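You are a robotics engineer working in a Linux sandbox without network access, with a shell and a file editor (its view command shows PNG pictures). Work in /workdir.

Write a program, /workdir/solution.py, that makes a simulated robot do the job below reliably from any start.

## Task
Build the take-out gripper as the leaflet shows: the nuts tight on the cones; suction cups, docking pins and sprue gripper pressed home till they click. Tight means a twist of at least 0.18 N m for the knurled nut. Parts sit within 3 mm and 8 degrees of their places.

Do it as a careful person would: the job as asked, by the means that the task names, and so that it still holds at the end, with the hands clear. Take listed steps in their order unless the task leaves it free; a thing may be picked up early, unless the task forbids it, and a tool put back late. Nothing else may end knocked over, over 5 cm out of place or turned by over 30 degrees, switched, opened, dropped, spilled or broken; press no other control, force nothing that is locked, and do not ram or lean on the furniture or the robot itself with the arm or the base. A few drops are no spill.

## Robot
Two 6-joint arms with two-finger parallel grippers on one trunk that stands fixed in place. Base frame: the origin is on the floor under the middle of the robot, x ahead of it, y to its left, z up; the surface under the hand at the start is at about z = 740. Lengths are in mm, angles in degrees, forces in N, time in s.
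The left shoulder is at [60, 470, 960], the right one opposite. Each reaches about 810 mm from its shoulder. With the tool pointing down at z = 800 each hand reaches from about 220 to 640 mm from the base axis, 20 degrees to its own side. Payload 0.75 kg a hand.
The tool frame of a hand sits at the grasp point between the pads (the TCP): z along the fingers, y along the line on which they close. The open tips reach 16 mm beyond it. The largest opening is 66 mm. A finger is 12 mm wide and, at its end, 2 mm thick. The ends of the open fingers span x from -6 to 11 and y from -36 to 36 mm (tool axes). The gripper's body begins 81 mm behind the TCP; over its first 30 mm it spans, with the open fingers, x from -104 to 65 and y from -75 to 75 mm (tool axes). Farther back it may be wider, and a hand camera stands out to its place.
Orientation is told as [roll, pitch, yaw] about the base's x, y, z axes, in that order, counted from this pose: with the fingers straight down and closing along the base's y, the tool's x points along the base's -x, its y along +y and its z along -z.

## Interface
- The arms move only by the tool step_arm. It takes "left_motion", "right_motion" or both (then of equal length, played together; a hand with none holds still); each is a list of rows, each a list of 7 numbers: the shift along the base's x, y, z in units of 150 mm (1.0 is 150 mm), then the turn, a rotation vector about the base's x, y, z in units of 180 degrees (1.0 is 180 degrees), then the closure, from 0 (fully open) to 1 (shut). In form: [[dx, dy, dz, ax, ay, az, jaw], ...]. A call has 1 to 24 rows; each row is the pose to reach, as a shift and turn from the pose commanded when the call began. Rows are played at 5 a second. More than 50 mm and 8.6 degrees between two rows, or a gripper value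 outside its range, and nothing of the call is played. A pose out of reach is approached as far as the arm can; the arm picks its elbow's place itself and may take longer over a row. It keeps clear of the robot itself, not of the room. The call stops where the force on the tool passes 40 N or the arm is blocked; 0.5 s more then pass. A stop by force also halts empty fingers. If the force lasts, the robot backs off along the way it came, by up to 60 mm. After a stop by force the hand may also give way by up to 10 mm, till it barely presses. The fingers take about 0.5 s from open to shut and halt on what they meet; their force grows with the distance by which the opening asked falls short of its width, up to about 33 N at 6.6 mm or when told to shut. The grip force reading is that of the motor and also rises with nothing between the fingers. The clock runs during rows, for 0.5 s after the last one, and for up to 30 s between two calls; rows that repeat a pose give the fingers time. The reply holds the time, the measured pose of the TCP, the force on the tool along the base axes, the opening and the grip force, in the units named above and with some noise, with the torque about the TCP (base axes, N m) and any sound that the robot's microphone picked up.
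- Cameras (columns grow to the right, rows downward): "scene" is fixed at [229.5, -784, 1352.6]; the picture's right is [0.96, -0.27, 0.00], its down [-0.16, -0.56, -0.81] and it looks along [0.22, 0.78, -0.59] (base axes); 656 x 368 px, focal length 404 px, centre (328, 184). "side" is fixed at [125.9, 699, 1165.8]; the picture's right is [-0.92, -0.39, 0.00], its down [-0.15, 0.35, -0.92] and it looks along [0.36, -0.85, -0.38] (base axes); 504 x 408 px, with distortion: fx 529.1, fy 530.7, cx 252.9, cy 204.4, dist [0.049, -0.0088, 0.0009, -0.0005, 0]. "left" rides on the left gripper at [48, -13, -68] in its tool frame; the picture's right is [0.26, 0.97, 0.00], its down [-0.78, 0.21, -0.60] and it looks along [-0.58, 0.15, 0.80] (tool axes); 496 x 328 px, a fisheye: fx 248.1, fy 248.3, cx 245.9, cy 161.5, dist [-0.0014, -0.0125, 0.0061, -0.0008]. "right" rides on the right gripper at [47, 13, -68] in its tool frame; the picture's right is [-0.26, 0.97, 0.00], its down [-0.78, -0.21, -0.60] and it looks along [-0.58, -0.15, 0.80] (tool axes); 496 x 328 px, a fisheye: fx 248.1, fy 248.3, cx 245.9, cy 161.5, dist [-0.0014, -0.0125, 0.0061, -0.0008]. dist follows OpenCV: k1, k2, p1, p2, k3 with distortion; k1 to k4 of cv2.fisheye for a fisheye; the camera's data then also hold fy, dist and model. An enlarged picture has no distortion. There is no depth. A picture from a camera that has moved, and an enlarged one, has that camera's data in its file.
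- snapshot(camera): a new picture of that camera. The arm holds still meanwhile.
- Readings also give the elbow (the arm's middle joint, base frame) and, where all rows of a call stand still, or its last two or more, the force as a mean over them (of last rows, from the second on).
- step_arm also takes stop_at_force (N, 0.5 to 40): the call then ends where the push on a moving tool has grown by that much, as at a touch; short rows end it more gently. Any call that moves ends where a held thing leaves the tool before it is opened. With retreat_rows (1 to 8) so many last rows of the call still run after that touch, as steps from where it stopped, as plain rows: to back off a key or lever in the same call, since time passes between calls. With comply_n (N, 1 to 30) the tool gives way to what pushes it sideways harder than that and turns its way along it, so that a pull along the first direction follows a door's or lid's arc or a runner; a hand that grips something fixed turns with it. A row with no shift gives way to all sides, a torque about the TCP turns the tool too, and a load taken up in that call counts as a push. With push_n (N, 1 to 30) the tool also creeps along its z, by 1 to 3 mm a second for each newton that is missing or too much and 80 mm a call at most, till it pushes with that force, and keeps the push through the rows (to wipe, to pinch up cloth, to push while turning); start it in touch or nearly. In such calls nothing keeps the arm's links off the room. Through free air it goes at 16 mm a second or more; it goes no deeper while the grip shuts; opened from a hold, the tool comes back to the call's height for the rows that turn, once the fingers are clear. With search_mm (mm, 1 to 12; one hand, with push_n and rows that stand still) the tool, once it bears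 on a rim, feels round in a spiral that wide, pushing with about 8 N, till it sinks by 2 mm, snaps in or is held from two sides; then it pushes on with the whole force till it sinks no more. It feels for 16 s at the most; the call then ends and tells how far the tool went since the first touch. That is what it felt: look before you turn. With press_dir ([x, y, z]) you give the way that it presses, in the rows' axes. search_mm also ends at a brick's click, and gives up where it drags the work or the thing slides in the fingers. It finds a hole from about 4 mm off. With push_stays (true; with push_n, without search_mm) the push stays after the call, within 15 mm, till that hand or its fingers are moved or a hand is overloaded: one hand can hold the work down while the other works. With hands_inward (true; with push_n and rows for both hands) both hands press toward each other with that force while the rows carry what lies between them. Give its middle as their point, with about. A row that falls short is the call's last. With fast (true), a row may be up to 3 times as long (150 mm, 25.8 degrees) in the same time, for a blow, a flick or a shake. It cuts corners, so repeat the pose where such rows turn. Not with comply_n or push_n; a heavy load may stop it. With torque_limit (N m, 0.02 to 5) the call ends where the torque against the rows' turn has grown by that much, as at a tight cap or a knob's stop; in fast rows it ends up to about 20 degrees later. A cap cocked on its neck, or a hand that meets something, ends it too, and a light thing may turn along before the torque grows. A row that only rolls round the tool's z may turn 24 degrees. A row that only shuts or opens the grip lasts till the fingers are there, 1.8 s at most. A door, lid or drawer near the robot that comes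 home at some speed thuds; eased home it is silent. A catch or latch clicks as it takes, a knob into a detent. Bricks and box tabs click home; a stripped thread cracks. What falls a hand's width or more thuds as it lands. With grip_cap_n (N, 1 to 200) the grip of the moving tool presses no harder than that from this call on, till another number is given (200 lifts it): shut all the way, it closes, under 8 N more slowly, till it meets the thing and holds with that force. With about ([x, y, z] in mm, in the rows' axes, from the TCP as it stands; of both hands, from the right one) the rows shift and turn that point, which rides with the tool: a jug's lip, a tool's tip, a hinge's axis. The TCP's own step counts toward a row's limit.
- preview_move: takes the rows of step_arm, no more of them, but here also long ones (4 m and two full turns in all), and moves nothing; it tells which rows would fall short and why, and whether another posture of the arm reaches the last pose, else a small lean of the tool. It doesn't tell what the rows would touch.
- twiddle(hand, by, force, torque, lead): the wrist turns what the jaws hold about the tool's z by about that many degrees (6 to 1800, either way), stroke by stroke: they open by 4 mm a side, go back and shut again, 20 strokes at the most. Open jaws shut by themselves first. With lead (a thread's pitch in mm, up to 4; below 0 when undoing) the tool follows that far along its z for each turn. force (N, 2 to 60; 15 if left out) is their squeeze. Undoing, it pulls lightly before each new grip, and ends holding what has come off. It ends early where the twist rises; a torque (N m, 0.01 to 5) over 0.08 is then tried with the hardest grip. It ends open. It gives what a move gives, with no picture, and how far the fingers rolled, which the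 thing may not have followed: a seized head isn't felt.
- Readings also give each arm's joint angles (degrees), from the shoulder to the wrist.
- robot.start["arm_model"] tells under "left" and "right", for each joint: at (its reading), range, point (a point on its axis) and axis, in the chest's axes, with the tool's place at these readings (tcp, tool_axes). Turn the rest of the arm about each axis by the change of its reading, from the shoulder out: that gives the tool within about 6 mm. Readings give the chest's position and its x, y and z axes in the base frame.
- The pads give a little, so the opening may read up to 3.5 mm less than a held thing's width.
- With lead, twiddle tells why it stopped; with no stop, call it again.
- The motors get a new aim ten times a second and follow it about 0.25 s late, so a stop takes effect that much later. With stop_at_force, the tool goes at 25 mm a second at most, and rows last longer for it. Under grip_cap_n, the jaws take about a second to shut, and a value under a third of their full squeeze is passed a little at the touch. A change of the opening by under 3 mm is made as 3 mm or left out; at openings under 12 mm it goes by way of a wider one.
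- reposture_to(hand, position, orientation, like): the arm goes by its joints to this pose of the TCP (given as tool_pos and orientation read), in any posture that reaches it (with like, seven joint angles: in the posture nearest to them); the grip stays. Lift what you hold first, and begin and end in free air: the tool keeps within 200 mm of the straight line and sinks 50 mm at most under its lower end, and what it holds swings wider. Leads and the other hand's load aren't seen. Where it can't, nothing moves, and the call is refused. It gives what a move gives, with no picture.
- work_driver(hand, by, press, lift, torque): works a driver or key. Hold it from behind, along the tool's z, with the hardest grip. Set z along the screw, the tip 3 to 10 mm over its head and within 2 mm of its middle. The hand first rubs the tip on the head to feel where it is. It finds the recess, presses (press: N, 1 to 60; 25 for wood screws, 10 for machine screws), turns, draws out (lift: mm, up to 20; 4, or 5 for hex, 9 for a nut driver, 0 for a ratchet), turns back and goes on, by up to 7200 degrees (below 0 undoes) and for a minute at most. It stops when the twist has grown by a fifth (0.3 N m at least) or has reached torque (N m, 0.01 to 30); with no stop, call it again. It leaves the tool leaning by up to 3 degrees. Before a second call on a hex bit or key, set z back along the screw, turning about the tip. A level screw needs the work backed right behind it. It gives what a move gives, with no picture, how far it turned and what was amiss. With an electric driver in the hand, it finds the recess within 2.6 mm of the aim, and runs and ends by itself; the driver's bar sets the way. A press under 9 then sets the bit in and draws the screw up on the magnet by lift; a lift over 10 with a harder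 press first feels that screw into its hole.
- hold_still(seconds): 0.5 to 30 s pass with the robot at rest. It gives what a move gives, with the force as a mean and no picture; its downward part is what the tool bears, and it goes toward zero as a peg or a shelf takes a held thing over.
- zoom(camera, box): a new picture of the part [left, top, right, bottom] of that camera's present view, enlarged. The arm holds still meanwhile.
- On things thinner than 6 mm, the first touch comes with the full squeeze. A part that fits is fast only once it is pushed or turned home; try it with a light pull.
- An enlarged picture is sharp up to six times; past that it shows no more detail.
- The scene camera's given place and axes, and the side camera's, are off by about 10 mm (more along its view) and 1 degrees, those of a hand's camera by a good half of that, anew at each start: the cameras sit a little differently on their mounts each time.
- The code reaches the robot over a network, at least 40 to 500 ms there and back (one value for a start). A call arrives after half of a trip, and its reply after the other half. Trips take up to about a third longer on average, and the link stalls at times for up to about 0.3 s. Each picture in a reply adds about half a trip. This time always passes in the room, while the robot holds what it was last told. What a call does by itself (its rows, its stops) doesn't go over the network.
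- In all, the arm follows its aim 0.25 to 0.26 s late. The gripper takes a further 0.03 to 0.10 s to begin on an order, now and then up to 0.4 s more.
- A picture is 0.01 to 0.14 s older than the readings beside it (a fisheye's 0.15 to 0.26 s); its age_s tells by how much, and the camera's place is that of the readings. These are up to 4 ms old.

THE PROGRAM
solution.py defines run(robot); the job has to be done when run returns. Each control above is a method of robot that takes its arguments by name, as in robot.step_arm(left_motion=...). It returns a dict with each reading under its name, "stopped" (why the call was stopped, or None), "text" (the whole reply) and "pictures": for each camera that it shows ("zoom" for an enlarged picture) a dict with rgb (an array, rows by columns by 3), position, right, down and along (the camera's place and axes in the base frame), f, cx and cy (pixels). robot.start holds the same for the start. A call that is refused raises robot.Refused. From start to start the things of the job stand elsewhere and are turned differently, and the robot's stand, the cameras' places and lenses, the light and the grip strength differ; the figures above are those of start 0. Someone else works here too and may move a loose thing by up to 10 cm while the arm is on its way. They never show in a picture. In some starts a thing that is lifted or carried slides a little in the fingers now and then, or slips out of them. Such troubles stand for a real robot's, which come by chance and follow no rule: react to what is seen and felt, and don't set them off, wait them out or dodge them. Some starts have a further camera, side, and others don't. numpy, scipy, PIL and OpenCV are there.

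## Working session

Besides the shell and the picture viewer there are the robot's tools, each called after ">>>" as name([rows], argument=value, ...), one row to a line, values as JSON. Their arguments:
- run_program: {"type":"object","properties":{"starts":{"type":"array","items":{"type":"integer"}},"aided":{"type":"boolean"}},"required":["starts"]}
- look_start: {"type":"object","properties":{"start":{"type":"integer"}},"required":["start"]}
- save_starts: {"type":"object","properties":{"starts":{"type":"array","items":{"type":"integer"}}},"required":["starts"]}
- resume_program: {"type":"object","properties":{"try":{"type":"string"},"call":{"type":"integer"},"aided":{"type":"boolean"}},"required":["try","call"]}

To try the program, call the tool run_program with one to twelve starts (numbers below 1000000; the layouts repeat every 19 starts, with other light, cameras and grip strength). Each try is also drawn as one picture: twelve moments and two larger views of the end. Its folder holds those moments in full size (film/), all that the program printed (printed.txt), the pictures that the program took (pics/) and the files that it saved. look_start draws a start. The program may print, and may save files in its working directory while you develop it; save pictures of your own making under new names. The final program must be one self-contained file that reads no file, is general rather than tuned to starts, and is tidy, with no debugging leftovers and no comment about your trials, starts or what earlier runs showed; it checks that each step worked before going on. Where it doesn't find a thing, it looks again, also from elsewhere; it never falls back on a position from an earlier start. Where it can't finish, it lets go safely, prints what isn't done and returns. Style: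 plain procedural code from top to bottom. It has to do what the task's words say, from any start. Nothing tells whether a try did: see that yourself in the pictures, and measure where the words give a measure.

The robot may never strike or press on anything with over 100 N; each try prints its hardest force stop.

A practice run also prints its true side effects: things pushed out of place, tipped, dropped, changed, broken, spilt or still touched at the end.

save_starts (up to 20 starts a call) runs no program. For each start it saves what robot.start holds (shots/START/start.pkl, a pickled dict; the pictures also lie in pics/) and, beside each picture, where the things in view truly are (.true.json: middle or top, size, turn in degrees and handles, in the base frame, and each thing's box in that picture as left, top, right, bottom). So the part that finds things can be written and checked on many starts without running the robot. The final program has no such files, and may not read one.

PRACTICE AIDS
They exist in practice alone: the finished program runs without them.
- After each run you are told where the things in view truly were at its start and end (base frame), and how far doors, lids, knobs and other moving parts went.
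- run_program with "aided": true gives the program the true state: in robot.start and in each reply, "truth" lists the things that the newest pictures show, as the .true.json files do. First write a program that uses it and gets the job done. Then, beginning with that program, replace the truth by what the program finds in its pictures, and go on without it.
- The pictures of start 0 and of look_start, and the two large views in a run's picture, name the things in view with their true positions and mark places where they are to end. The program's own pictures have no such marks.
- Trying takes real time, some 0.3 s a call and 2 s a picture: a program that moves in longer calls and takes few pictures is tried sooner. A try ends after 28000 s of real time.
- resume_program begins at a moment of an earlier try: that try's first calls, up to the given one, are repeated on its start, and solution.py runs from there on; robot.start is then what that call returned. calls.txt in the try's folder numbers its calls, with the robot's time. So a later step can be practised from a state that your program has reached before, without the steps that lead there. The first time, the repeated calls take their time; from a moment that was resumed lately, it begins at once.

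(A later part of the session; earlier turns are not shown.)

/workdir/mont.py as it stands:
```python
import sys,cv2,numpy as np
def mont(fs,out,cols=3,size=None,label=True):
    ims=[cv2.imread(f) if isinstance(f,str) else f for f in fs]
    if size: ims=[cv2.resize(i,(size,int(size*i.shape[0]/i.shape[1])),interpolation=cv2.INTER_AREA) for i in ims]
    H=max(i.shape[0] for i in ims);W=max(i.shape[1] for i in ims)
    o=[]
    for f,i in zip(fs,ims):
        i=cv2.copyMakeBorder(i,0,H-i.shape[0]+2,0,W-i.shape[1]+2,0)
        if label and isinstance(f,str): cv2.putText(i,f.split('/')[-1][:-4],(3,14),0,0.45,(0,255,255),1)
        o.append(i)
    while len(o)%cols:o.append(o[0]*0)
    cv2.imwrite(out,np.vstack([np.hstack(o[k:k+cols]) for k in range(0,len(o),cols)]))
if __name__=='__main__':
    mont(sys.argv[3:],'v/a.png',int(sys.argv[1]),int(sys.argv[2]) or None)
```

>>> run_program(starts=[1036,1037,1038,1039,1040,1041,1042,1043,1044,1045,1046,1047])

```text
start 1036: the program ran to its end; ended at 1981 s after 989 calls; force stops 0; side effects: none; picture: runs/038_start1036/film.png
truly, at the start (base frame, mm): stand-off cone middle [277.0, 316.0, 751.0], turned -45.0 degrees; stand-off cone middle [283.0, 205.0, 751.0], turned -106.0 degrees; stand-off cone middle [375.0, 267.0, 751.0], turned -99.0 degrees; stand-off cone middle [263.0, 133.0, 751.0], turned 142.0 degrees; knurled nut middle [430.0, 172.0, 747.0], turned 158.0 degrees; suction cup middle [397.0, -183.0, 753.0], turned -32.0 degrees; knurled nut middle [470.0, -8.0, 747.0], turned -168.0 degrees; suction cup middle [235.0, -360.0, 753.0], turned 75.0 degrees; knurled nut middle [204.0, -36.0, 747.0], turned -51.0 degrees; suction cup middle [352.0, -261.0, 753.0], turned 160.0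 degrees; knurled nut middle [458.0, 41.0, 747.0], turned -130.0 degrees; suction cup middle [473.0, -114.0, 753.0], turned -31.0 degrees; docking pin middle [220.0, -90.0, 786.0], turned -90.0 degrees; docking pin middle [220.0, -150.0, 786.0], turned -90.0 degrees; sprue gripper middle [207.0, 20.0, 780.0], turned -160.0 degrees; leaflet middle [639.0, 46.0, 873.0], turned -82.0 degrees
truly, at the end (base frame, mm): stand-off cone middle [397.0, -53.0, 801.0], turned 42.0 degrees; stand-off cone middle [397.0, 33.0, 801.0], turned -56.0 degrees; stand-off cone middle [313.0, -54.0, 801.0], turned -119.0 degrees; stand-off cone middle [313.0, 33.0, 801.0], turned 122.0 degrees; knurled nut middle [397.0, 33.0, 819.0], turned -147.0 degrees; suction cup middle [313.0, 33.0, 849.0], turned 25.0 degrees; knurled nut middle [313.0, -54.0, 819.0], turned 27.0 degrees; suction cup middle [397.0, 33.0, 849.0], turned -142.0 degrees; knurled nut middle [397.0, -54.0, 819.0], turned 44.0 degrees; suction cup middle [313.0, -54.0, 849.0], turned 180.0 degrees; knurled nut middle [313.0, 33.0, 819.0], turned -26.0 degrees; suction cup middle [397.0, -54.0, 849.0], turned -13.0 degrees; docking pin middle [355.0, 89.0, 819.0], turned 165.0 degrees; docking pin middle [355.0, -110.0, 819.0], turned 128.0 degrees; sprue gripper middle [355.0, -10.0, 818.0], turned 88.0 degrees
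The take-out gripper is built.

start 1037: the program ran to its end; ended at 2294 s after 1205 calls; force stops 0; side effects: none; picture: runs/038_start1037/film.png
truly, at the start (base frame, mm): stand-off cone middle [454.0, 183.0, 751.0], turned -74.0 degrees; stand-off cone middle [505.0, 267.0, 751.0], turned -165.0 degrees; stand-off cone middle [399.0, 258.0, 751.0], turned -99.0 degrees; stand-off cone middle [553.0, 173.0, 751.0], turned 130.0 degrees; knurled nut middle [369.0, 92.0, 747.0], turned -124.0 degrees; suction cup middle [460.0, -149.0, 753.0], turned -97.0 degrees; knurled nut middle [334.0, -20.0, 747.0], turned -70.0 degrees; suction cup middle [567.0, -163.0, 753.0], turned 16.0 degrees; knurled nut middle [608.0, 35.0, 747.0], turned 6.0 degrees; suction cup middle [518.0, -274.0, 753.0], turned 46.0 degrees; knurled nut middle [392.0, 188.0, 747.0], turned -7.0 degrees; suction cup middle [457.0, -331.0, 753.0], turned -69.0 degrees; docking pin middle [370.0, -90.0, 786.0], turned -90.0 degrees; docking pin middle [370.0, -150.0, 786.0], turned -90.0 degrees; sprue gripper middle [532.0, -335.0, 780.0], turned 169.0 degrees
truly, at the end (base frame, mm): stand-off cone middle [463.0, 33.0, 801.0], turned -85.0 degrees; stand-off cone middle [463.0, -54.0, 801.0], turned -156.0 degrees; stand-off cone middle [547.0, -53.0, 801.0], turned -133.0 degrees; stand-off cone middle [547.0, 34.0, 801.0], turned 120.0 degrees; knurled nut middle [547.0, -54.0, 819.0], turned -160.0 degrees; suction cup middle [463.0, 33.0, 849.0], turned -131.0 degrees; knurled nut middle [463.0, -54.0, 819.0], turned -157.0 degrees; suction cup middle [547.0, -54.0, 849.0], turned -15.0 degrees; knurled nut middle [547.0, 33.0, 819.0], turned 22.0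 degrees; suction cup middle [547.0, 33.0, 849.0], turned -38.0 degrees; knurled nut middle [463.0, 33.0, 819.0], turned -78.0 degrees; suction cup middle [463.0, -54.0, 849.0], turned -37.0 degrees; docking pin middle [505.0, 89.0, 819.0], turned -72.0 degrees; docking pin middle [505.0, -110.0, 819.0], turned -106.0 degrees; sprue gripper middle [505.0, -10.0, 818.0], turned -91.0 degrees
The take-out gripper is built.

start 1038: the program ran to its end; ended at 1823 s after 1035 calls; force stops 0; side effects: none; picture: runs/038_start1038/film.png
truly, at the start (base frame, mm): stand-off cone middle [243.0, 16.0, 751.0], turned 115.0 degrees; stand-off cone middle [434.0, 181.0, 751.0], turned -31.0 degrees; stand-off cone middle [609.0, 166.0, 751.0], turned -116.0 degrees; stand-off cone middle [329.0, 168.0, 751.0], turned 10.0 degrees; knurled nut middle [526.0, 178.0, 747.0], turned 152.0 degrees; suction cup middle [523.0, -102.0, 753.0], turned -35.0 degrees; knurled nut middle [441.0, 123.0, 747.0], turned 44.0 degrees; suction cup middle [335.0, -232.0, 753.0], turned 32.0 degrees; knurled nut middle [228.0, -206.0, 747.0], turned -75.0 degrees; suction cup middle [367.0, -398.0, 753.0], turned -22.0 degrees; knurled nut middle [305.0, -7.0, 747.0], turned 64.0 degrees; suction cup middle [436.0, -253.0, 753.0], turned -154.0 degrees; docking pin middle [270.0, -140.0, 786.0], turned -90.0 degrees; docking pin middle [270.0, -200.0, 786.0], turned -90.0 degrees; sprue gripper middle [372.0, -309.0, 780.0], turned -130.0 degrees; leaflet middle [663.0, -158.0, 873.0], turned -91.0 degrees
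truly, at the end (base frame, mm): stand-off cone middle [447.0, -104.0, 801.0], turned 155.0 degrees; stand-off cone middle [447.0, -16.0, 801.0], turned -42.0 degrees; stand-off cone middle [363.0, -103.0, 801.0], turned -122.0 degrees; stand-off cone middle [363.0, -17.0, 801.0], turned -140.0 degrees; knurled nut middle [363.0, -17.0, 819.0], turned -127.0 degrees; suction cup middle [447.0, -17.0, 849.0], turned 38.0 degrees; knurled nut middle [447.0, -17.0, 819.0], turned 20.0 degrees; suction cup middle [363.0, -17.0, 849.0], turned 57.0 degrees; knurled nut middle [363.0, -104.0, 819.0], turned -78.0 degrees; suction cup middle [447.0, -104.0, 849.0], turned 15.0 degrees; knurled nut middle [447.0, -104.0, 819.0], turned 41.0 degrees; suction cup middle [363.0, -104.0, 849.0], turned -127.0 degrees; docking pin middle [404.0, 41.0, 819.0], turned -123.0 degrees; docking pin middle [406.0, -159.0, 819.0], turned -102.0 degrees; sprue gripper middle [405.0, -60.0, 818.0], turned -88.0 degrees
The take-out gripper is built.

start 1039: the program ran to its end; ended at 1709 s after 896 calls; force stops 0; side effects: none; picture: runs/038_start1039/film.png
truly, at the start (base frame, mm): stand-off cone middle [356.0, -120.0, 751.0], turned 28.0 degrees; stand-off cone middle [397.0, 60.0, 751.0], turned -58.0 degrees; stand-off cone middle [511.0, 97.0, 751.0], turned 65.0 degrees; stand-off cone middle [297.0, 39.0, 751.0], turned -107.0 degrees; knurled nut middle [397.0, 238.0, 747.0], turned 46.0 degrees; suction cup middle [571.0, -194.0, 753.0], turned 141.0 degrees; knurled nut middle [505.0, 221.0, 747.0], turned 24.0 degrees; suction cup middle [485.0, -271.0, 753.0], turned -129.0 degrees; knurled nut middle [391.0, 179.0, 747.0], turned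 27.0 degrees; suction cup middle [429.0, -442.0, 753.0], turned -137.0 degrees; knurled nut middle [276.0, -269.0, 747.0], turned -48.0 degrees; suction cup middle [441.0, -360.0, 753.0], turned -103.0 degrees; docking pin middle [320.0, -190.0, 786.0], turned -90.0 degrees; docking pin middle [320.0, -250.0, 786.0], turned -90.0 degrees; sprue gripper middle [428.0, -278.0, 780.0], turned 90.0 degrees
truly, at the end (base frame, mm): stand-off cone middle [413.0, -154.0, 801.0], turned 69.0 degrees; stand-off cone middle [497.0, -66.0, 801.0], turned -24.0 degrees; stand-off cone middle [413.0, -67.0, 801.0], turned 46.0 degrees; stand-off cone middle [497.0, -154.0, 801.0], turned -128.0 degrees; knurled nut middle [413.0, -154.0, 819.0], turned 99.0 degrees; suction cup middle [497.0, -67.0, 849.0], turned 162.0 degrees; knurled nut middle [413.0, -67.0, 819.0], turned 9.0 degrees; suction cup middle [413.0, -154.0, 849.0], turned -159.0 degrees; knurled nut middle [497.0, -67.0, 819.0], turned 114.0 degrees; suction cup middle [413.0, -67.0, 849.0], turned -89.0 degrees; knurled nut middle [497.0, -154.0, 819.0], turned -38.0 degrees; suction cup middle [497.0, -154.0, 849.0], turned -86.0 degrees; docking pin middle [455.0, -10.0, 819.0], turned -111.0 degrees; docking pin middle [456.0, -209.0, 819.0], turned -111.0 degrees; sprue gripper middle [455.0, -110.0, 818.0], turned 90.0 degrees
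The take-out gripper is built.

start 1040: the program ran to its end; ended at 501 s after 180 calls; force stops 0; side effects: none; picture: runs/038_start1040/film.png
truly, at the start (base frame, mm): stand-off cone middle [589.0, 149.0, 751.0], turned -110.0 degrees; stand-off cone middle [583.0, -20.0, 751.0], turned -29.0 degrees; stand-off cone middle [634.0, 322.0, 751.0], turned 109.0 degrees; stand-off cone middle [419.0, 348.0, 751.0], turned -129.0 degrees; knurled nut middle [601.0, 85.0, 747.0], turned 170.0 degrees; suction cup middle [539.0, -136.0, 753.0], turned -116.0 degrees; knurled nut middle [296.0, 152.0, 747.0], turned -13.0 degrees; suction cup middle [466.0, -139.0, 753.0], turned 115.0 degrees; knurled nut middle [479.0, 298.0, 747.0], turned 161.0 degrees; suction cup middle [566.0, -331.0, 753.0], turned 120.0 degrees; knurled nut middle [388.0, -102.0, 747.0], turned -44.0 degrees; suction cup middle [346.0, -285.0, 753.0], turned 19.0 degrees; docking pin middle [320.0, -40.0, 786.0], turned -90.0 degrees; docking pin middle [320.0, -100.0, 786.0], turned -90.0 degrees; sprue gripper middle [275.0, -4.0, 780.0], turned -9.0 degrees
truly, at the end (base frame, mm): stand-off cone middle [497.0, 84.0, 801.0], turned -130.0 degrees; stand-off cone middle [499.0, -69.0, 751.0], turned -31.0 degrees; stand-off cone middle [413.0, -4.0, 801.0], turned 129.0 degrees; stand-off cone middle [413.0, 83.0, 801.0], turned -149.0 degrees; knurled nut middle [601.0, 85.0, 747.0], turned 170.0 degrees; suction cup middle [539.0, -136.0, 753.0], turned -116.0 degrees; knurled nut middle [296.0, 152.0, 747.0], turned -13.0 degrees; suction cup middle [466.0, -139.0, 753.0], turned 115.0 degrees; knurled nut middle [479.0, 298.0, 747.0], turned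 161.0 degrees; suction cup middle [566.0, -331.0, 753.0], turned 120.0 degrees; knurled nut middle [388.0, -102.0, 747.0], turned -44.0 degrees; suction cup middle [346.0, -285.0, 753.0], turned 19.0 degrees; docking pin middle [320.0, -40.0, 786.0], turned -90.0 degrees; docking pin middle [320.0, -100.0, 786.0], turned -90.0 degrees; sprue gripper middle [275.0, -4.0, 780.0], turned -9.0 degrees
Stopped: no way was found to bring a cone to its place.
Not done: 1 cone(s) to set on the studs, 4 nut(s) to tighten, 1 sprue gripper to press home, 4 suction cup(s) to press home, 2 docking pin(s) to press home.

start 1041: the program ran to its end; ended at 1498 s after 483 calls; force stops 0; side effects: none; picture: runs/038_start1041/film.png
truly, at the start (base frame, mm): stand-off cone middle [610.0, 138.0, 751.0], turned 13.0 degrees; stand-off cone middle [515.0, 142.0, 751.0], turned 31.0 degrees; stand-off cone middle [512.0, 225.0, 751.0], turned -42.0 degrees; stand-off cone middle [418.0, 175.0, 751.0], turned 64.0 degrees; knurled nut middle [431.0, 105.0, 747.0], turned 133.0 degrees; suction cup middle [459.0, -362.0, 753.0], turned 69.0 degrees; knurled nut middle [403.0, 45.0, 747.0], turned 83.0 degrees; suction cup middle [625.0, -143.0, 753.0], turned -172.0 degrees; knurled nut middle [571.0, 241.0, 747.0], turned 102.0 degrees; suction cup middle [493.0, -228.0, 753.0], turned 90.0 degrees; knurled nut middle [399.0, -32.0, 747.0], turned -65.0 degrees; suction cup middle [472.0, -148.0, 753.0], turned -151.0 degrees; docking pin middle [420.0, -90.0, 786.0], turned -90.0 degrees; docking pin middle [420.0, -150.0, 786.0], turned -90.0 degrees; sprue gripper middle [579.0, -167.0, 780.0], turned -99.0 degrees
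truly, at the end (base frame, mm): stand-off cone middle [513.0, -54.0, 801.0], turned 43.0 degrees; stand-off cone middle [513.0, 33.0, 801.0], turned 61.0 degrees; stand-off cone middle [600.0, -24.0, 801.0], turned -136.0 degrees; stand-off cone middle [597.0, 34.0, 801.0], turned -88.0 degrees; knurled nut middle [431.0, 105.0, 747.0], turned 133.0 degrees; suction cup middle [459.0, -362.0, 753.0], turned 69.0 degrees; knurled nut middle [403.0, 45.0, 747.0], turned 83.0 degrees; suction cup middle [625.0, -143.0, 753.0], turned -172.0 degrees; knurled nut middle [571.0, 241.0, 747.0], turned 102.0 degrees; suction cup middle [493.0, -228.0, 753.0], turned 90.0 degrees; knurled nut middle [399.0, -32.0, 747.0], turned -65.0 degrees; suction cup middle [472.0, -148.0, 753.0], turned -151.0 degrees; docking pin middle [420.0, -90.0, 786.0], turned -90.0 degrees; docking pin middle [420.0, -150.0, 786.0], turned -90.0 degrees; sprue gripper middle [579.0, -167.0, 780.0], turned -99.0 degrees
Stopped: no loose cone was found.
Not done: 1 cone(s) to set on the studs, 4 nut(s) to tighten, 1 sprue gripper to press home, 4 suction cup(s) to press home, 2 docking pin(s) to press home.

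start 1042: the program ran to its end; ended at 2193 s after 1149 calls; force stops 0; side effects: none; picture: runs/038_start1042/film.png
truly, at the start (base frame, mm): stand-off cone middle [344.0, 298.0, 751.0], turned -79.0 degrees; stand-off cone middle [590.0, 367.0, 751.0], turned -29.0 degrees; stand-off cone middle [543.0, 216.0, 751.0], turned -45.0 degrees; stand-off cone middle [610.0, 157.0, 751.0], turned -164.0 degrees; knurled nut middle [596.0, 288.0, 747.0], turned 70.0 degrees; suction cup middle [604.0, 7.0, 753.0], turned 49.0 degrees; knurled nut middle [384.0, 120.0, 747.0], turned 76.0 degrees; suction cup middle [518.0, -178.0, 753.0], turned 1.0 degrees; knurled nut middle [521.0, 427.0, 747.0], turned -142.0 degrees; suction cup middle [397.0, -261.0, 753.0], turned 11.0 degrees; knurled nut middle [405.0, 244.0, 747.0], turned 36.0 degrees; suction cup middle [325.0, -222.0, 753.0], turned -168.0 degrees; docking pin middle [370.0, -40.0, 786.0], turned -90.0 degrees; docking pin middle [370.0, -100.0, 786.0], turned -90.0 degrees; sprue gripper middle [595.0, -219.0, 780.0], turned 139.0 degrees; leaflet middle [760.0, -67.0, 873.0], turned -86.0 degrees
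truly, at the end (base frame, mm): stand-off cone middle [547.0, -4.0, 801.0], turned 61.0 degrees; stand-off cone middle [463.0, 84.0, 801.0], turned -9.0 degrees; stand-off cone middle [547.0, 83.0, 801.0], turned -56.0 degrees; stand-off cone middle [463.0, -4.0, 801.0], turned 126.0 degrees; knurled nut middle [463.0, -3.0, 819.0], turned 12.0 degrees; suction cup middle [547.0, 84.0, 849.0], turned -11.0 degrees; knurled nut middle [547.0, -3.0, 819.0], turned 42.0 degrees; suction cup middle [463.0, -3.0, 849.0], turned 12.0 degrees; knurled nut middle [547.0, 84.0, 819.0], turned -174.0 degrees; suction cup middle [547.0, -3.0, 849.0], turned -94.0 degrees; knurled nut middle [463.0, 83.0, 819.0], turned -12.0 degrees; suction cup middle [463.0, 84.0, 849.0], turned -94.0 degrees; docking pin middle [506.0, 140.0, 819.0], turned -71.0 degrees; docking pin middle [505.0, -60.0, 819.0], turned -104.0 degrees; sprue gripper middle [505.0, 40.0, 818.0], turned 89.0 degrees
The take-out gripper is built.

start 1043: the program ran to its end; ended at 1665 s after 866 calls; force stops 0; side effects: none; picture: runs/038_start1043/film.png
truly, at the start (base frame, mm): stand-off cone middle [445.0, 372.0, 751.0], turned -178.0 degrees; stand-off cone middle [411.0, -152.0, 751.0], turned -99.0 degrees; stand-off cone middle [452.0, 283.0, 751.0], turned 50.0 degrees; stand-off cone middle [289.0, 243.0, 751.0], turned 149.0 degrees; knurled nut middle [512.0, -10.0, 747.0], turned 162.0 degrees; suction cup middle [304.0, -263.0, 753.0], turned -112.0 degrees; knurled nut middle [391.0, 327.0, 747.0], turned 47.0 degrees; suction cup middle [517.0, -69.0, 753.0], turned -107.0 degrees; knurled nut middle [291.0, 172.0, 747.0], turned -85.0 degrees; suction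 cup middle [342.0, -336.0, 753.0], turned -150.0 degrees; knurled nut middle [518.0, 102.0, 747.0], turned 42.0 degrees; suction cup middle [487.0, -128.0, 753.0], turned 46.0 degrees; docking pin middle [270.0, -90.0, 786.0], turned -90.0 degrees; docking pin middle [270.0, -150.0, 786.0], turned -90.0 degrees; sprue gripper middle [385.0, 121.0, 780.0], turned 115.0 degrees; leaflet middle [668.0, -24.0, 873.0], turned -90.0 degrees
truly, at the end (base frame, mm): stand-off cone middle [363.0, -53.0, 801.0], turned 112.0 degrees; stand-off cone middle [447.0, -53.0, 801.0], turned -139.0 degrees; stand-off cone middle [447.0, 33.0, 801.0], turned 20.0 degrees; stand-off cone middle [363.0, 33.0, 801.0], turned 138.0 degrees; knurled nut middle [363.0, -54.0, 819.0], turned 41.0 degrees; suction cup middle [447.0, 34.0, 849.0], turned 150.0 degrees; knurled nut middle [447.0, -54.0, 819.0], turned -107.0 degrees; suction cup middle [447.0, -54.0, 849.0], turned 23.0 degrees; knurled nut middle [363.0, 34.0, 819.0], turned -130.0 degrees; suction cup middle [363.0, -53.0, 849.0], turned -115.0 degrees; knurled nut middle [447.0, 34.0, 819.0], turned -26.0 degrees; suction cup middle [363.0, 34.0, 849.0], turned 64.0 degrees; docking pin middle [405.0, 89.0, 819.0], turned -32.0 degrees; docking pin middle [406.0, -109.0, 819.0], turned -92.0 degrees; sprue gripper middle [405.0, -10.0, 818.0], turned 91.0 degrees
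The take-out gripper is built.

start 1044: the program ran to its end; ended at 2163 s after 1110 calls; force stops 0; side effects: none; picture: runs/038_start1044/film.png
truly, at the start (base frame, mm): stand-off cone middle [342.0, 87.0, 751.0], turned 31.0 degrees; stand-off cone middle [422.0, 37.0, 751.0], turned 107.0 degrees; stand-off cone middle [399.0, 184.0, 751.0], turned -103.0 degrees; stand-off cone middle [559.0, 195.0, 751.0], turned -160.0 degrees; knurled nut middle [422.0, 261.0, 747.0], turned -2.0 degrees; suction cup middle [598.0, -246.0, 753.0], turned 121.0 degrees; knurled nut middle [399.0, 407.0, 747.0], turned -130.0 degrees; suction cup middle [454.0, -196.0, 753.0], turned -36.0 degrees; knurled nut middle [494.0, 228.0, 747.0], turned 122.0 degrees; suction cup middle [527.0, -315.0, 753.0], turned 64.0 degrees; knurled nut middle [495.0, 289.0, 747.0], turned 99.0 degrees; suction cup middle [550.0, -140.0, 753.0], turned -56.0 degrees; docking pin middle [370.0, -40.0, 786.0], turned -90.0 degrees; docking pin middle [370.0, -100.0, 786.0], turned -90.0 degrees; sprue gripper middle [502.0, -175.0, 780.0], turned -8.0 degrees; leaflet middle [740.0, 139.0, 873.0], turned -101.0 degrees
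truly, at the end (base frame, mm): stand-off cone middle [547.0, -3.0, 801.0], turned 41.0 degrees; stand-off cone middle [547.0, 83.0, 801.0], turned 107.0 degrees; stand-off cone middle [463.0, 84.0, 801.0], turned -113.0 degrees; stand-off cone middle [463.0, -4.0, 801.0], turned -148.0 degrees; knurled nut middle [547.0, -4.0, 819.0], turned 83.0 degrees; suction cup middle [463.0, 83.0, 849.0], turned 118.0 degrees; knurled nut middle [463.0, 84.0, 819.0], turned -121.0 degrees; suction cup middle [547.0, 84.0, 849.0], turned -108.0 degrees; knurled nut middle [463.0, -3.0, 819.0], turned 90.0 degrees; suction cup middle [463.0, -3.0, 849.0], turned 105.0 degrees; knurled nut middle [547.0, 84.0, 819.0], turned 79.0 degrees; suction cup middle [547.0, -3.0, 849.0], turned -86.0 degrees; docking pin middle [505.0, 139.0, 819.0], turned -73.0 degrees; docking pin middle [506.0, -59.0, 819.0], turned -103.0 degrees; sprue gripper middle [505.0, 40.0, 818.0], turned -88.0 degrees
The take-out gripper is built.

start 1045: the program ran to its end; ended at 1558 s after 932 calls; force stops 0; side effects: none; picture: runs/038_start1045/film.png
truly, at the start (base frame, mm): stand-off cone middle [269.0, -59.0, 751.0], turned -110.0 degrees; stand-off cone middle [339.0, -5.0, 751.0], turned 125.0 degrees; stand-off cone middle [447.0, 83.0, 751.0], turned 43.0 degrees; knurled nut middle [338.0, 92.0, 747.0], turned 1.0 degrees; suction cup middle [284.0, -378.0, 753.0], turned 76.0 degrees; knurled nut middle [489.0, 278.0, 747.0], turned -138.0 degrees; suction cup middle [441.0, -408.0, 753.0], turned -148.0 degrees; knurled nut middle [394.0, 240.0, 747.0], turned -170.0 degrees; suction cup middle [474.0, -216.0, 753.0], turned 97.0 degrees; knurled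 nut middle [377.0, -307.0, 747.0], turned -78.0 degrees; suction cup middle [547.0, -176.0, 753.0], turned 80.0 degrees; docking pin middle [320.0, -140.0, 786.0], turned -90.0 degrees; docking pin middle [320.0, -200.0, 786.0], turned -90.0 degrees; sprue gripper middle [388.0, -202.0, 780.0], turned -132.0 degrees; leaflet middle [738.0, -60.0, 873.0], turned -91.0 degrees
truly, at the end (base frame, mm): stand-off cone middle [497.0, -17.0, 801.0], turned 12.0 degrees; stand-off cone middle [413.0, -103.0, 801.0], turned -120.0 degrees; stand-off cone middle [497.0, -104.0, 801.0], turned 5.0 degrees; stand-off cone middle [413.0, -17.0, 801.0], turned 95.0 degrees; knurled nut middle [497.0, -104.0, 819.0], turned -92.0 degrees; suction cup middle [497.0, -104.0, 849.0], turned -10.0 degrees; knurled nut middle [413.0, -17.0, 819.0], turned 157.0 degrees; suction cup middle [413.0, -17.0, 849.0], turned -98.0 degrees; knurled nut middle [497.0, -17.0, 819.0], turned -84.0 degrees; suction cup middle [497.0, -17.0, 849.0], turned 90.0 degrees; knurled nut middle [413.0, -104.0, 819.0], turned -106.0 degrees; docking pin middle [455.0, 39.0, 819.0], turned -128.0 degrees; docking pin middle [456.0, -159.0, 819.0], turned -105.0 degrees; sprue gripper middle [455.0, -60.0, 818.0], turned 89.0 degrees
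The take-out gripper is built.

start 1046: the program ran to its end; ended at 1436 s after 869 calls; force stops 0; side effects: none; picture: runs/038_start1046/film.png
truly, at the start (base frame, mm): stand-off cone middle [251.0, 343.0, 751.0], turned 173.0 degrees; stand-off cone middle [388.0, 299.0, 751.0], turned 169.0 degrees; stand-off cone middle [315.0, 227.0, 751.0], turned 123.0 degrees; stand-off cone middle [456.0, 275.0, 751.0], turned 7.0 degrees; knurled nut middle [382.0, 448.0, 747.0], turned -163.0 degrees; suction cup middle [367.0, -71.0, 753.0], turned -23.0 degrees; knurled nut middle [505.0, 141.0, 747.0], turned -120.0 degrees; suction cup middle [510.0, -14.0, 753.0], turned 2.0 degrees; knurled nut middle [306.0, 343.0, 747.0], turned 57.0 degrees; suction cup middle [442.0, -4.0, 753.0], turned 154.0 degrees; knurled nut middle [464.0, 379.0, 747.0], turned -118.0 degrees; suction cup middle [219.0, -33.0, 753.0], turned 49.0 degrees; docking pin middle [270.0, 60.0, 786.0], turned -90.0 degrees; docking pin middle [270.0, 0.0, 786.0], turned -90.0 degrees; sprue gripper middle [339.0, -165.0, 780.0], turned 59.0 degrees
truly, at the end (base frame, mm): stand-off cone middle [363.0, 183.0, 801.0], turned 172.0 degrees; stand-off cone middle [447.0, 183.0, 801.0], turned 35.0 degrees; stand-off cone middle [363.0, 96.0, 801.0], turned 72.0 degrees; stand-off cone middle [447.0, 97.0, 801.0], turned -35.0 degrees; knurled nut middle [363.0, 96.0, 819.0], turned 131.0 degrees; suction cup middle [447.0, 183.0, 849.0], turned -4.0 degrees; knurled nut middle [447.0, 96.0, 819.0], turned -176.0 degrees; suction cup middle [447.0, 96.0, 849.0], turned 5.0 degrees; knurled nut middle [447.0, 183.0, 819.0], turned 5.0 degrees; suction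 cup middle [363.0, 96.0, 849.0], turned 136.0 degrees; knurled nut middle [363.0, 183.0, 819.0], turned 177.0 degrees; suction cup middle [363.0, 183.0, 849.0], turned 168.0 degrees; docking pin middle [406.0, 239.0, 819.0], turned -61.0 degrees; docking pin middle [406.0, 39.0, 819.0], turned -82.0 degrees; sprue gripper middle [405.0, 140.0, 818.0], turned -90.0 degrees
The take-out gripper is built.

start 1047: the program ran to its end; ended at 1325 s after 824 calls; force stops 0; side effects: none; picture: runs/038_start1047/film.png
truly, at the start (base frame, mm): stand-off cone middle [494.0, 331.0, 751.0], turned 143.0 degrees; stand-off cone middle [287.0, 474.0, 751.0], turned 78.0 degrees; stand-off cone middle [552.0, 493.0, 751.0], turned -163.0 degrees; stand-off cone middle [518.0, 192.0, 751.0], turned 74.0 degrees; knurled nut middle [291.0, 416.0, 747.0], turned -50.0 degrees; suction cup middle [500.0, 47.0, 753.0], turned 91.0 degrees; knurled nut middle [283.0, 332.0, 747.0], turned 17.0 degrees; suction cup middle [308.0, 221.0, 753.0], turned -153.0 degrees; knurled nut middle [405.0, 306.0, 747.0], turned -48.0 degrees; suction cup middle [523.0, -188.0, 753.0], turned 103.0 degrees; knurled nut middle [520.0, 124.0, 747.0], turned -157.0 degrees; suction cup middle [408.0, -69.0, 753.0], turned -65.0 degrees; docking pin middle [270.0, 60.0, 786.0], turned -90.0 degrees; docking pin middle [270.0, 0.0, 786.0], turned -90.0 degrees; sprue gripper middle [343.0, -143.0, 780.0], turned 123.0 degrees; leaflet middle [679.0, 223.0, 873.0], turned -88.0 degrees
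truly, at the end (base frame, mm): stand-off cone middle [363.0, 96.0, 801.0], turned 112.0 degrees; stand-off cone middle [447.0, 183.0, 801.0], turned 37.0 degrees; stand-off cone middle [363.0, 183.0, 801.0], turned 156.0 degrees; stand-off cone middle [447.0, 96.0, 801.0], turned -166.0 degrees; knurled nut middle [363.0, 96.0, 819.0], turned -134.0 degrees; suction cup middle [447.0, 96.0, 849.0], turned -145.0 degrees; knurled nut middle [363.0, 183.0, 819.0], turned -27.0 degrees; suction cup middle [447.0, 183.0, 849.0], turned 167.0 degrees; knurled nut middle [447.0, 183.0, 819.0], turned -75.0 degrees; suction cup middle [363.0, 96.0, 849.0], turned 138.0 degrees; knurled nut middle [447.0, 96.0, 819.0], turned 155.0 degrees; suction cup middle [363.0, 183.0, 849.0], turned -51.0 degrees; docking pin middle [407.0, 239.0, 819.0], turned -61.0 degrees; docking pin middle [405.0, 40.0, 819.0], turned -67.0 degrees; sprue gripper middle [405.0, 140.0, 818.0], turned -90.0 degrees
The take-out gripper is built.
```

```bash
cd /workdir; for s in 1040 1041; do echo $s; ls runs/038_start$s/pics | grep png | sed 's/_zoom.png//' | sort -n | tr '\n' ' '; echo; done; python3 - <<'E'
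import cv2
ims=[cv2.imread(f'runs/038_start{s}/film.png')[600:] for s in (1040,1041,1045)]
import numpy as np
cv2.imwrite('v/a.png',np.vstack(ims))
E
sed -n 120,305p src/b2.py
```

```text
1040
000_left.png 000_right.png 000_scene.png 000_side.png 006 009 011 014 016 020 024 026 029 031 035 038 040 043 045 049 053 055 058 060 066 072 078 082 086 090 095 106 110 132 135 145 147 166 169 179 181 203 
1041
000_left.png 000_right.png 000_scene.png 000_side.png 006 009 011 014 016 020 024 027 029 032 036 038 041 044 046 050 054 057 059 062 066 079 083 103 106 118 121 146 148 159 164 181 185 196 200 218 227 236 238 242 244 246 251 256 260 264 266 270 274 277 282 284 286 290 293 295 300 302 304 307 311 317 319 321 325 329 334 340 344 346 349 354 356 358 364 366 368 373 375 377 383 385 387 391 394 400 402 404 406 409 415 420 424 427 429 433 436 439 443 446 448 452 455 457 462 464 466 469 472 479 481 483 485 488 491 495 498 500 502 505 507 510 514 517 519 522 524 526 530 532 534 537 540 

def silhouette(view, kind, foot, R):
    mask = np.zeros(view.light.shape, np.uint8)
    rings = [circle(foot + z * R[:, 2], r, 16, R)[0] for z, r in SHAPES[kind]]
    for a, b in zip(rings, rings[1:]):
        paint_hull(view, mask, np.vstack([a, b]))
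    return mask


def without(view, mask):
    return SimpleNamespace(**dict(vars(view), free=view.free & ~mask))


def parts_off_their_feet(view, but=None):
    """The pixels of all parts except those that stand on the table or in the rack."""
    mask = np.zeros(view.light.shape, np.uint8)
    for part in W.parts:
        if part is not but and (not is_loose(part) or has_fallen(part) or part.foot[2] > RACK_FLOOR + 5):
            mask |= silhouette(view, part.kind, part.foot, part.R)
    return cv2.dilate(mask, np.ones((7, 7))) > 0


def behind_plate(view):
    """The pixels in which the plate hides the table."""
    if view.hidden is None:
        mask = np.zeros(view.light.shape, np.uint8)
        for x in np.linspace(-1, 1, 5)[:-1]:
            for y in np.linspace(-1, 1, 7)[:-1]:
                paint_hull(view, mask, np.array([on_plate(np.r_[(PLATE_HALF + 1.5) * (x + dx, y + dy), z])
                                                 for dx in (0, 1 / 2) for dy in (0, 1 / 3) for z in (0, -13)]))
        for stud in STUDS:
            paint_hull(view, mask, np.vstack([circle(on_plate(stud + z * UP), 6.5, 8)[0] for z in (0, STUD_HEIGHT)]))
        view.hidden = mask > 0
    return view.hidden


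def likeness(view, kind, foot, R):
    """The share of a part that could be seen, how much of that has its colour, and the same for a rim round it."""
    mask = silhouette(view, kind, foot, R)
    width = 2 * int(2.5 * view.f / norm(foot - view.p)) + 5
    rim = (cv2.dilate(mask, np.ones((width, width))) > cv2.dilate(mask, np.ones((3, 3)))) & view.free
    inside = (mask > 0) & view.free
    uv, depth = project(view, part_points(kind, foot, R))
    if inside.sum() < 15 or rim.sum() < 15:
        return SimpleNamespace(seen=0.0, inside=0.0, rim=0.0, table=0.0, bare=0.0)
    colour, table = view.looks[MATERIAL[kind]], view.looks["table"]
    return SimpleNamespace(seen=inside.sum() / mask.sum() * in_picture(view, uv, depth).mean(),
                           inside=colour[inside].mean(), rim=colour[rim].mean(),
                           table=table[rim].mean(), bare=table[inside].mean())


def open_view(view, kind, floor, but=None):
    """The view without the pixels in which a loose part of this kind can't be made out on this floor."""
    mask = parts_off_their_feet(view, but)
    return without(view, mask if kind == "sprue" or floor > RACK_FLOOR + 5 else mask | behind_plate(view))


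def on_ray(view, ray, height):
    return view.p + ray * (height - view.p[2]) / ray[2]


def blobs(view, kind, floor):
    """The lines of sight to the patches of a kind's colour that are of a fitting size for a part on this floor."""
    mask = ((view.looks[MATERIAL[kind]] > 0.5) & view.free).astype(np.uint8)
    stats, centres = cv2.connectedComponentsWithStats(cv2.morphologyEx(mask, cv2.MORPH_OPEN, np.ones((3, 3))))[2:]
    for area, centre in zip(stats[1:, cv2.CC_STAT_AREA], centres[1:]):
        ray = view.R @ np.r_[(centre - view.centre) / view.f, 1.0]
        if ray[2] < -0.4 * norm(ray):
            point = on_ray(view, ray, floor + middle_of(kind)[2])
            size = area * ((point - view.p) @ view.R[:, 2] / view.f) ** 2 / norm(ray)
            if 100 < size < 2600 and 180 < point[0] < 800 and abs(point[1]) < 620:
                yield ray


def fit_resting(view, kind, foot, R, reach):
    """The fit of a part that rests near this pose, if there is one."""
    best, start, spin = None, foot + R @ middle_of(kind), rad(12) if abs(R[2, 2]) < 0.9 else FIXED
    for _ in range(3):
        fit = fit_part(view, kind, foot, R, LEVEL, [reach, reach, 0.3, FIXED, FIXED, spin], reach)
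        if fit is None or norm(middle_point(fit) - start) > 12 + 2 * reach:
            break
        fit.foot[2] = foot[2]
        fit.like = likeness(view, kind, fit.foot, fit.R)
        fit.quality = fit.share * fit.like.inside * min(fit.scale, 2.0)
        best = fit if best is None or fit.quality > best.quality else best
        if norm(fit.foot - foot) < reach / 3:
            break
        foot, R = fit.foot, fit.R
    if best and best.share > 0.3 and best.like.seen > 0.45 and best.like.inside > 0.5 and best.like.rim < 0.3:
        return right_way_round(view, best) if kind in RODS and has_fallen(best) else best
    return None


def right_way_round(view, fit):
    """The body of a lying rod looks alike both ways; its ends are told apart by how far they stick out."""
    colour, length = np.log(view.rgb + 15), BULK[fit.kind][1]
    heights = (np.array([-9, 2, length - 8, length + 2])[:, None] + np.arange(7)).reshape(-1, 1, 1)

    def rate(pose):
        foot, axis = pose[0], pose[1][:, 2]
        across = np.arange(-11, 12)[:, None] * unit(np.cross(axis, foot - view.p))
        uv, depth = project(view, foot + heights * axis + across)
        sharp = np.linalg.norm(np.diff(sample(colour, uv), axis=1), axis=2).max(1)
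        seen = (in_picture(view, uv, depth) & (sample(view.free.astype(np.float32), uv) > 0.9)).all(1)
        return (np.tanh(sharp / 0.3) - 0.55) * seen @ np.repeat([-1, 1, 1, -1], 7)

    turned = fit.foot + 2 * fit.R @ middle_of(fit.kind), about_z(np.pi) @ fit.R
    W.dbg = rate((fit.foot, fit.R)), rate(turned)  #D
    fit.foot, fit.R = max((fit.foot, fit.R), turned, key=rate)
    return fit


def part_on_ray(view, kind, ray, floor, may_have_fallen):
    """The fit of a part that is seen along a line of sight, if there is one."""
    def foot_for(R, floor):
        middle = R @ middle_of(kind)
        return on_ray(view, ray, floor + foot_over_floor(kind, R) + middle[2]) - middle

    def promise(R):
        like = likeness(view, kind, foot_for(R, floor), R)
        return like.inside - like.rim

    in_rack = kind == "pin" and floor == TABLE_Z
    best = fit_resting(view, kind, foot_for(LEVEL, RACK_FLOOR if in_rack else floor), LEVEL, 12)
    if may_have_fallen and (best is None or best.share < 0.75):
        bar = max(best.share + 0.1 if best else 0, 0.5)
        for R in sorted(rest_axes(REST_TILTS[kind]), key=promise)[-7:]:
            fit = fit_resting(view, kind, foot_for(R, floor), R, 6)
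            if fit and fit.share > bar:
                best, bar = fit, fit.share
    return best


def is_loose(part):
    return part.place is None and not any(W.arm[hand].held is part for hand in HANDS)


def loose_parts(kind):
    return [part for part in W.parts if part.kind == kind and is_loose(part)]


def forget(part):
    W.parts[:] = [other for other in W.parts if other is not part]
    W.last_seen[part.kind] = np.r_[part.foot[:2], TABLE_Z]


def missing(kind):
    """How many parts of a kind are not accounted for."""
    return sum(place.kind == kind for place in W.places) - sum(part.kind == kind for part in W.parts)


def notice(view):
    """Bring the list of loose parts up to date with a picture."""
    for kind in SHAPES:
        for part in loose_parts(kind):
            like = likeness(open_view(view, kind, floor_of(part), part), kind, part.foot, part.R)
            if like.seen > 0.7 and like.inside < 0.1 and like.bare > 0.75:
                forget(part)
        astray = kind in W.last_seen and missing(kind) > 0
        for floor in [TABLE_Z] * bool(loose_parts(kind) or missing(kind) > 0) + [W.plate[2]] * astray:
            clear = open_view(view, kind, floor)
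            fits = (part_on_ray(clear, kind, ray, floor, astray) for ray in blobs(clear, kind, floor))
            for fit in filter(None, fits):
                middle = middle_point(fit)
                if floor == TABLE_Z:
                    believable = fit.like.table >= TABLE_AROUND[kind] and leaflet_distance(fit.foot) >= 5
                    believable &= middle[0] > W.plate[0] - TABLE_FRONT
                else:
                    believable = plate_distance(np.r_[middle[:2], floor]) < 1 and missing(kind) > 0 and fit.share > 0.5
                if believable:
                    enter_part(fit)


def enter_part(fit):
    near = 35 if fit.kind in RODS else 25
    known = [part for part in loose_parts(fit.kind) if norm((middle_point(part) - middle_point(fit))[:2]) < near]
    if not known and (missing(fit.kind) > 0 or fit.share > 0.55):
        log('   new', fit.kind, middle_point(fit), fit.R[:, 2], round(fit.share, 2), truth(fit))  #D
        W.parts.append(SimpleNamespace(kind=fit.kind, foot=fit.foot, R=fit.R, place=None, quality=fit.quality,
                                       setbacks=0, tight=False, turn_known=False))
    elif known and not has_fallen(fit) and abs(known[0].foot[2] - fit.foot[2]) < 1:
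        if fit.quality > min(known[0].quality, 0.7):
            known[0].foot, known[0].quality = fit.foot, fit.quality


def jaw_edges(eye):
```

View /workdir/v/a.png

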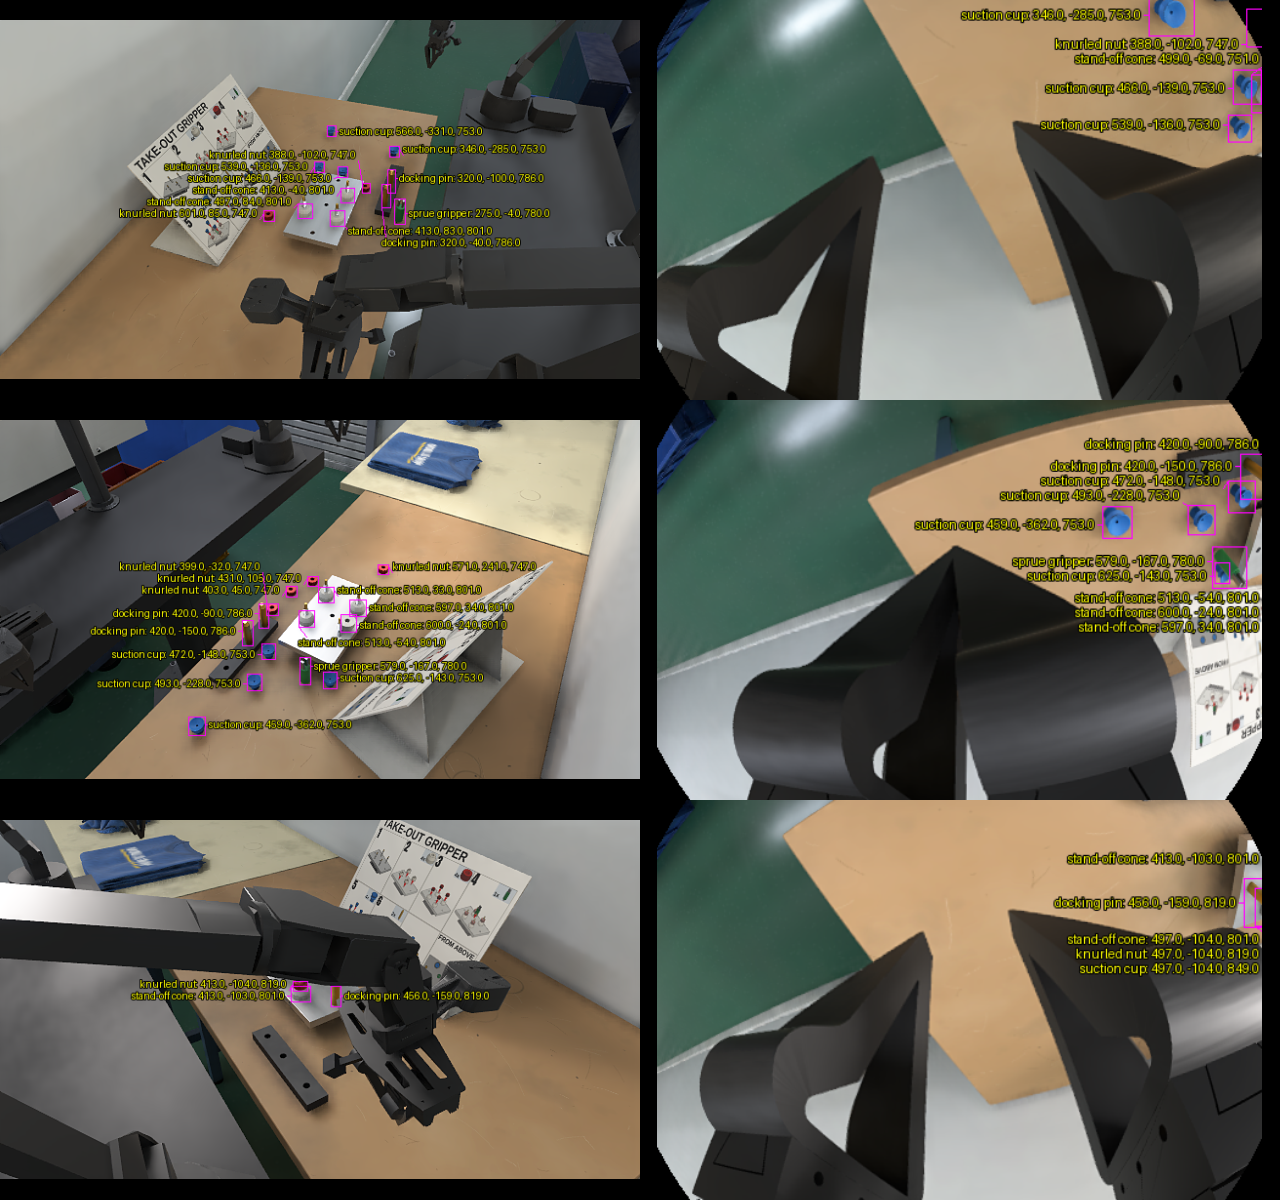

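```bash
cd /workdir && python3 - <<'E'
from mont import mont
import glob
f=lambda s,ns:[f'runs/038_start{s}/pics/{n:03d}_zoom.png' for n in ns]
last=sorted(glob.glob('runs/038_start1045/pics/*_zoom.png'),key=lambda x:int(x.split('/')[-1].split('_')[0]))[-5:]
mont(f(1040,(26,60,66,72,78,82,86,90,203,179))+f(1041,(181,185,196,200,218,227,236,238,242,244))+last,'v/a.png',5,330)
E
```

```text
(no output)
```

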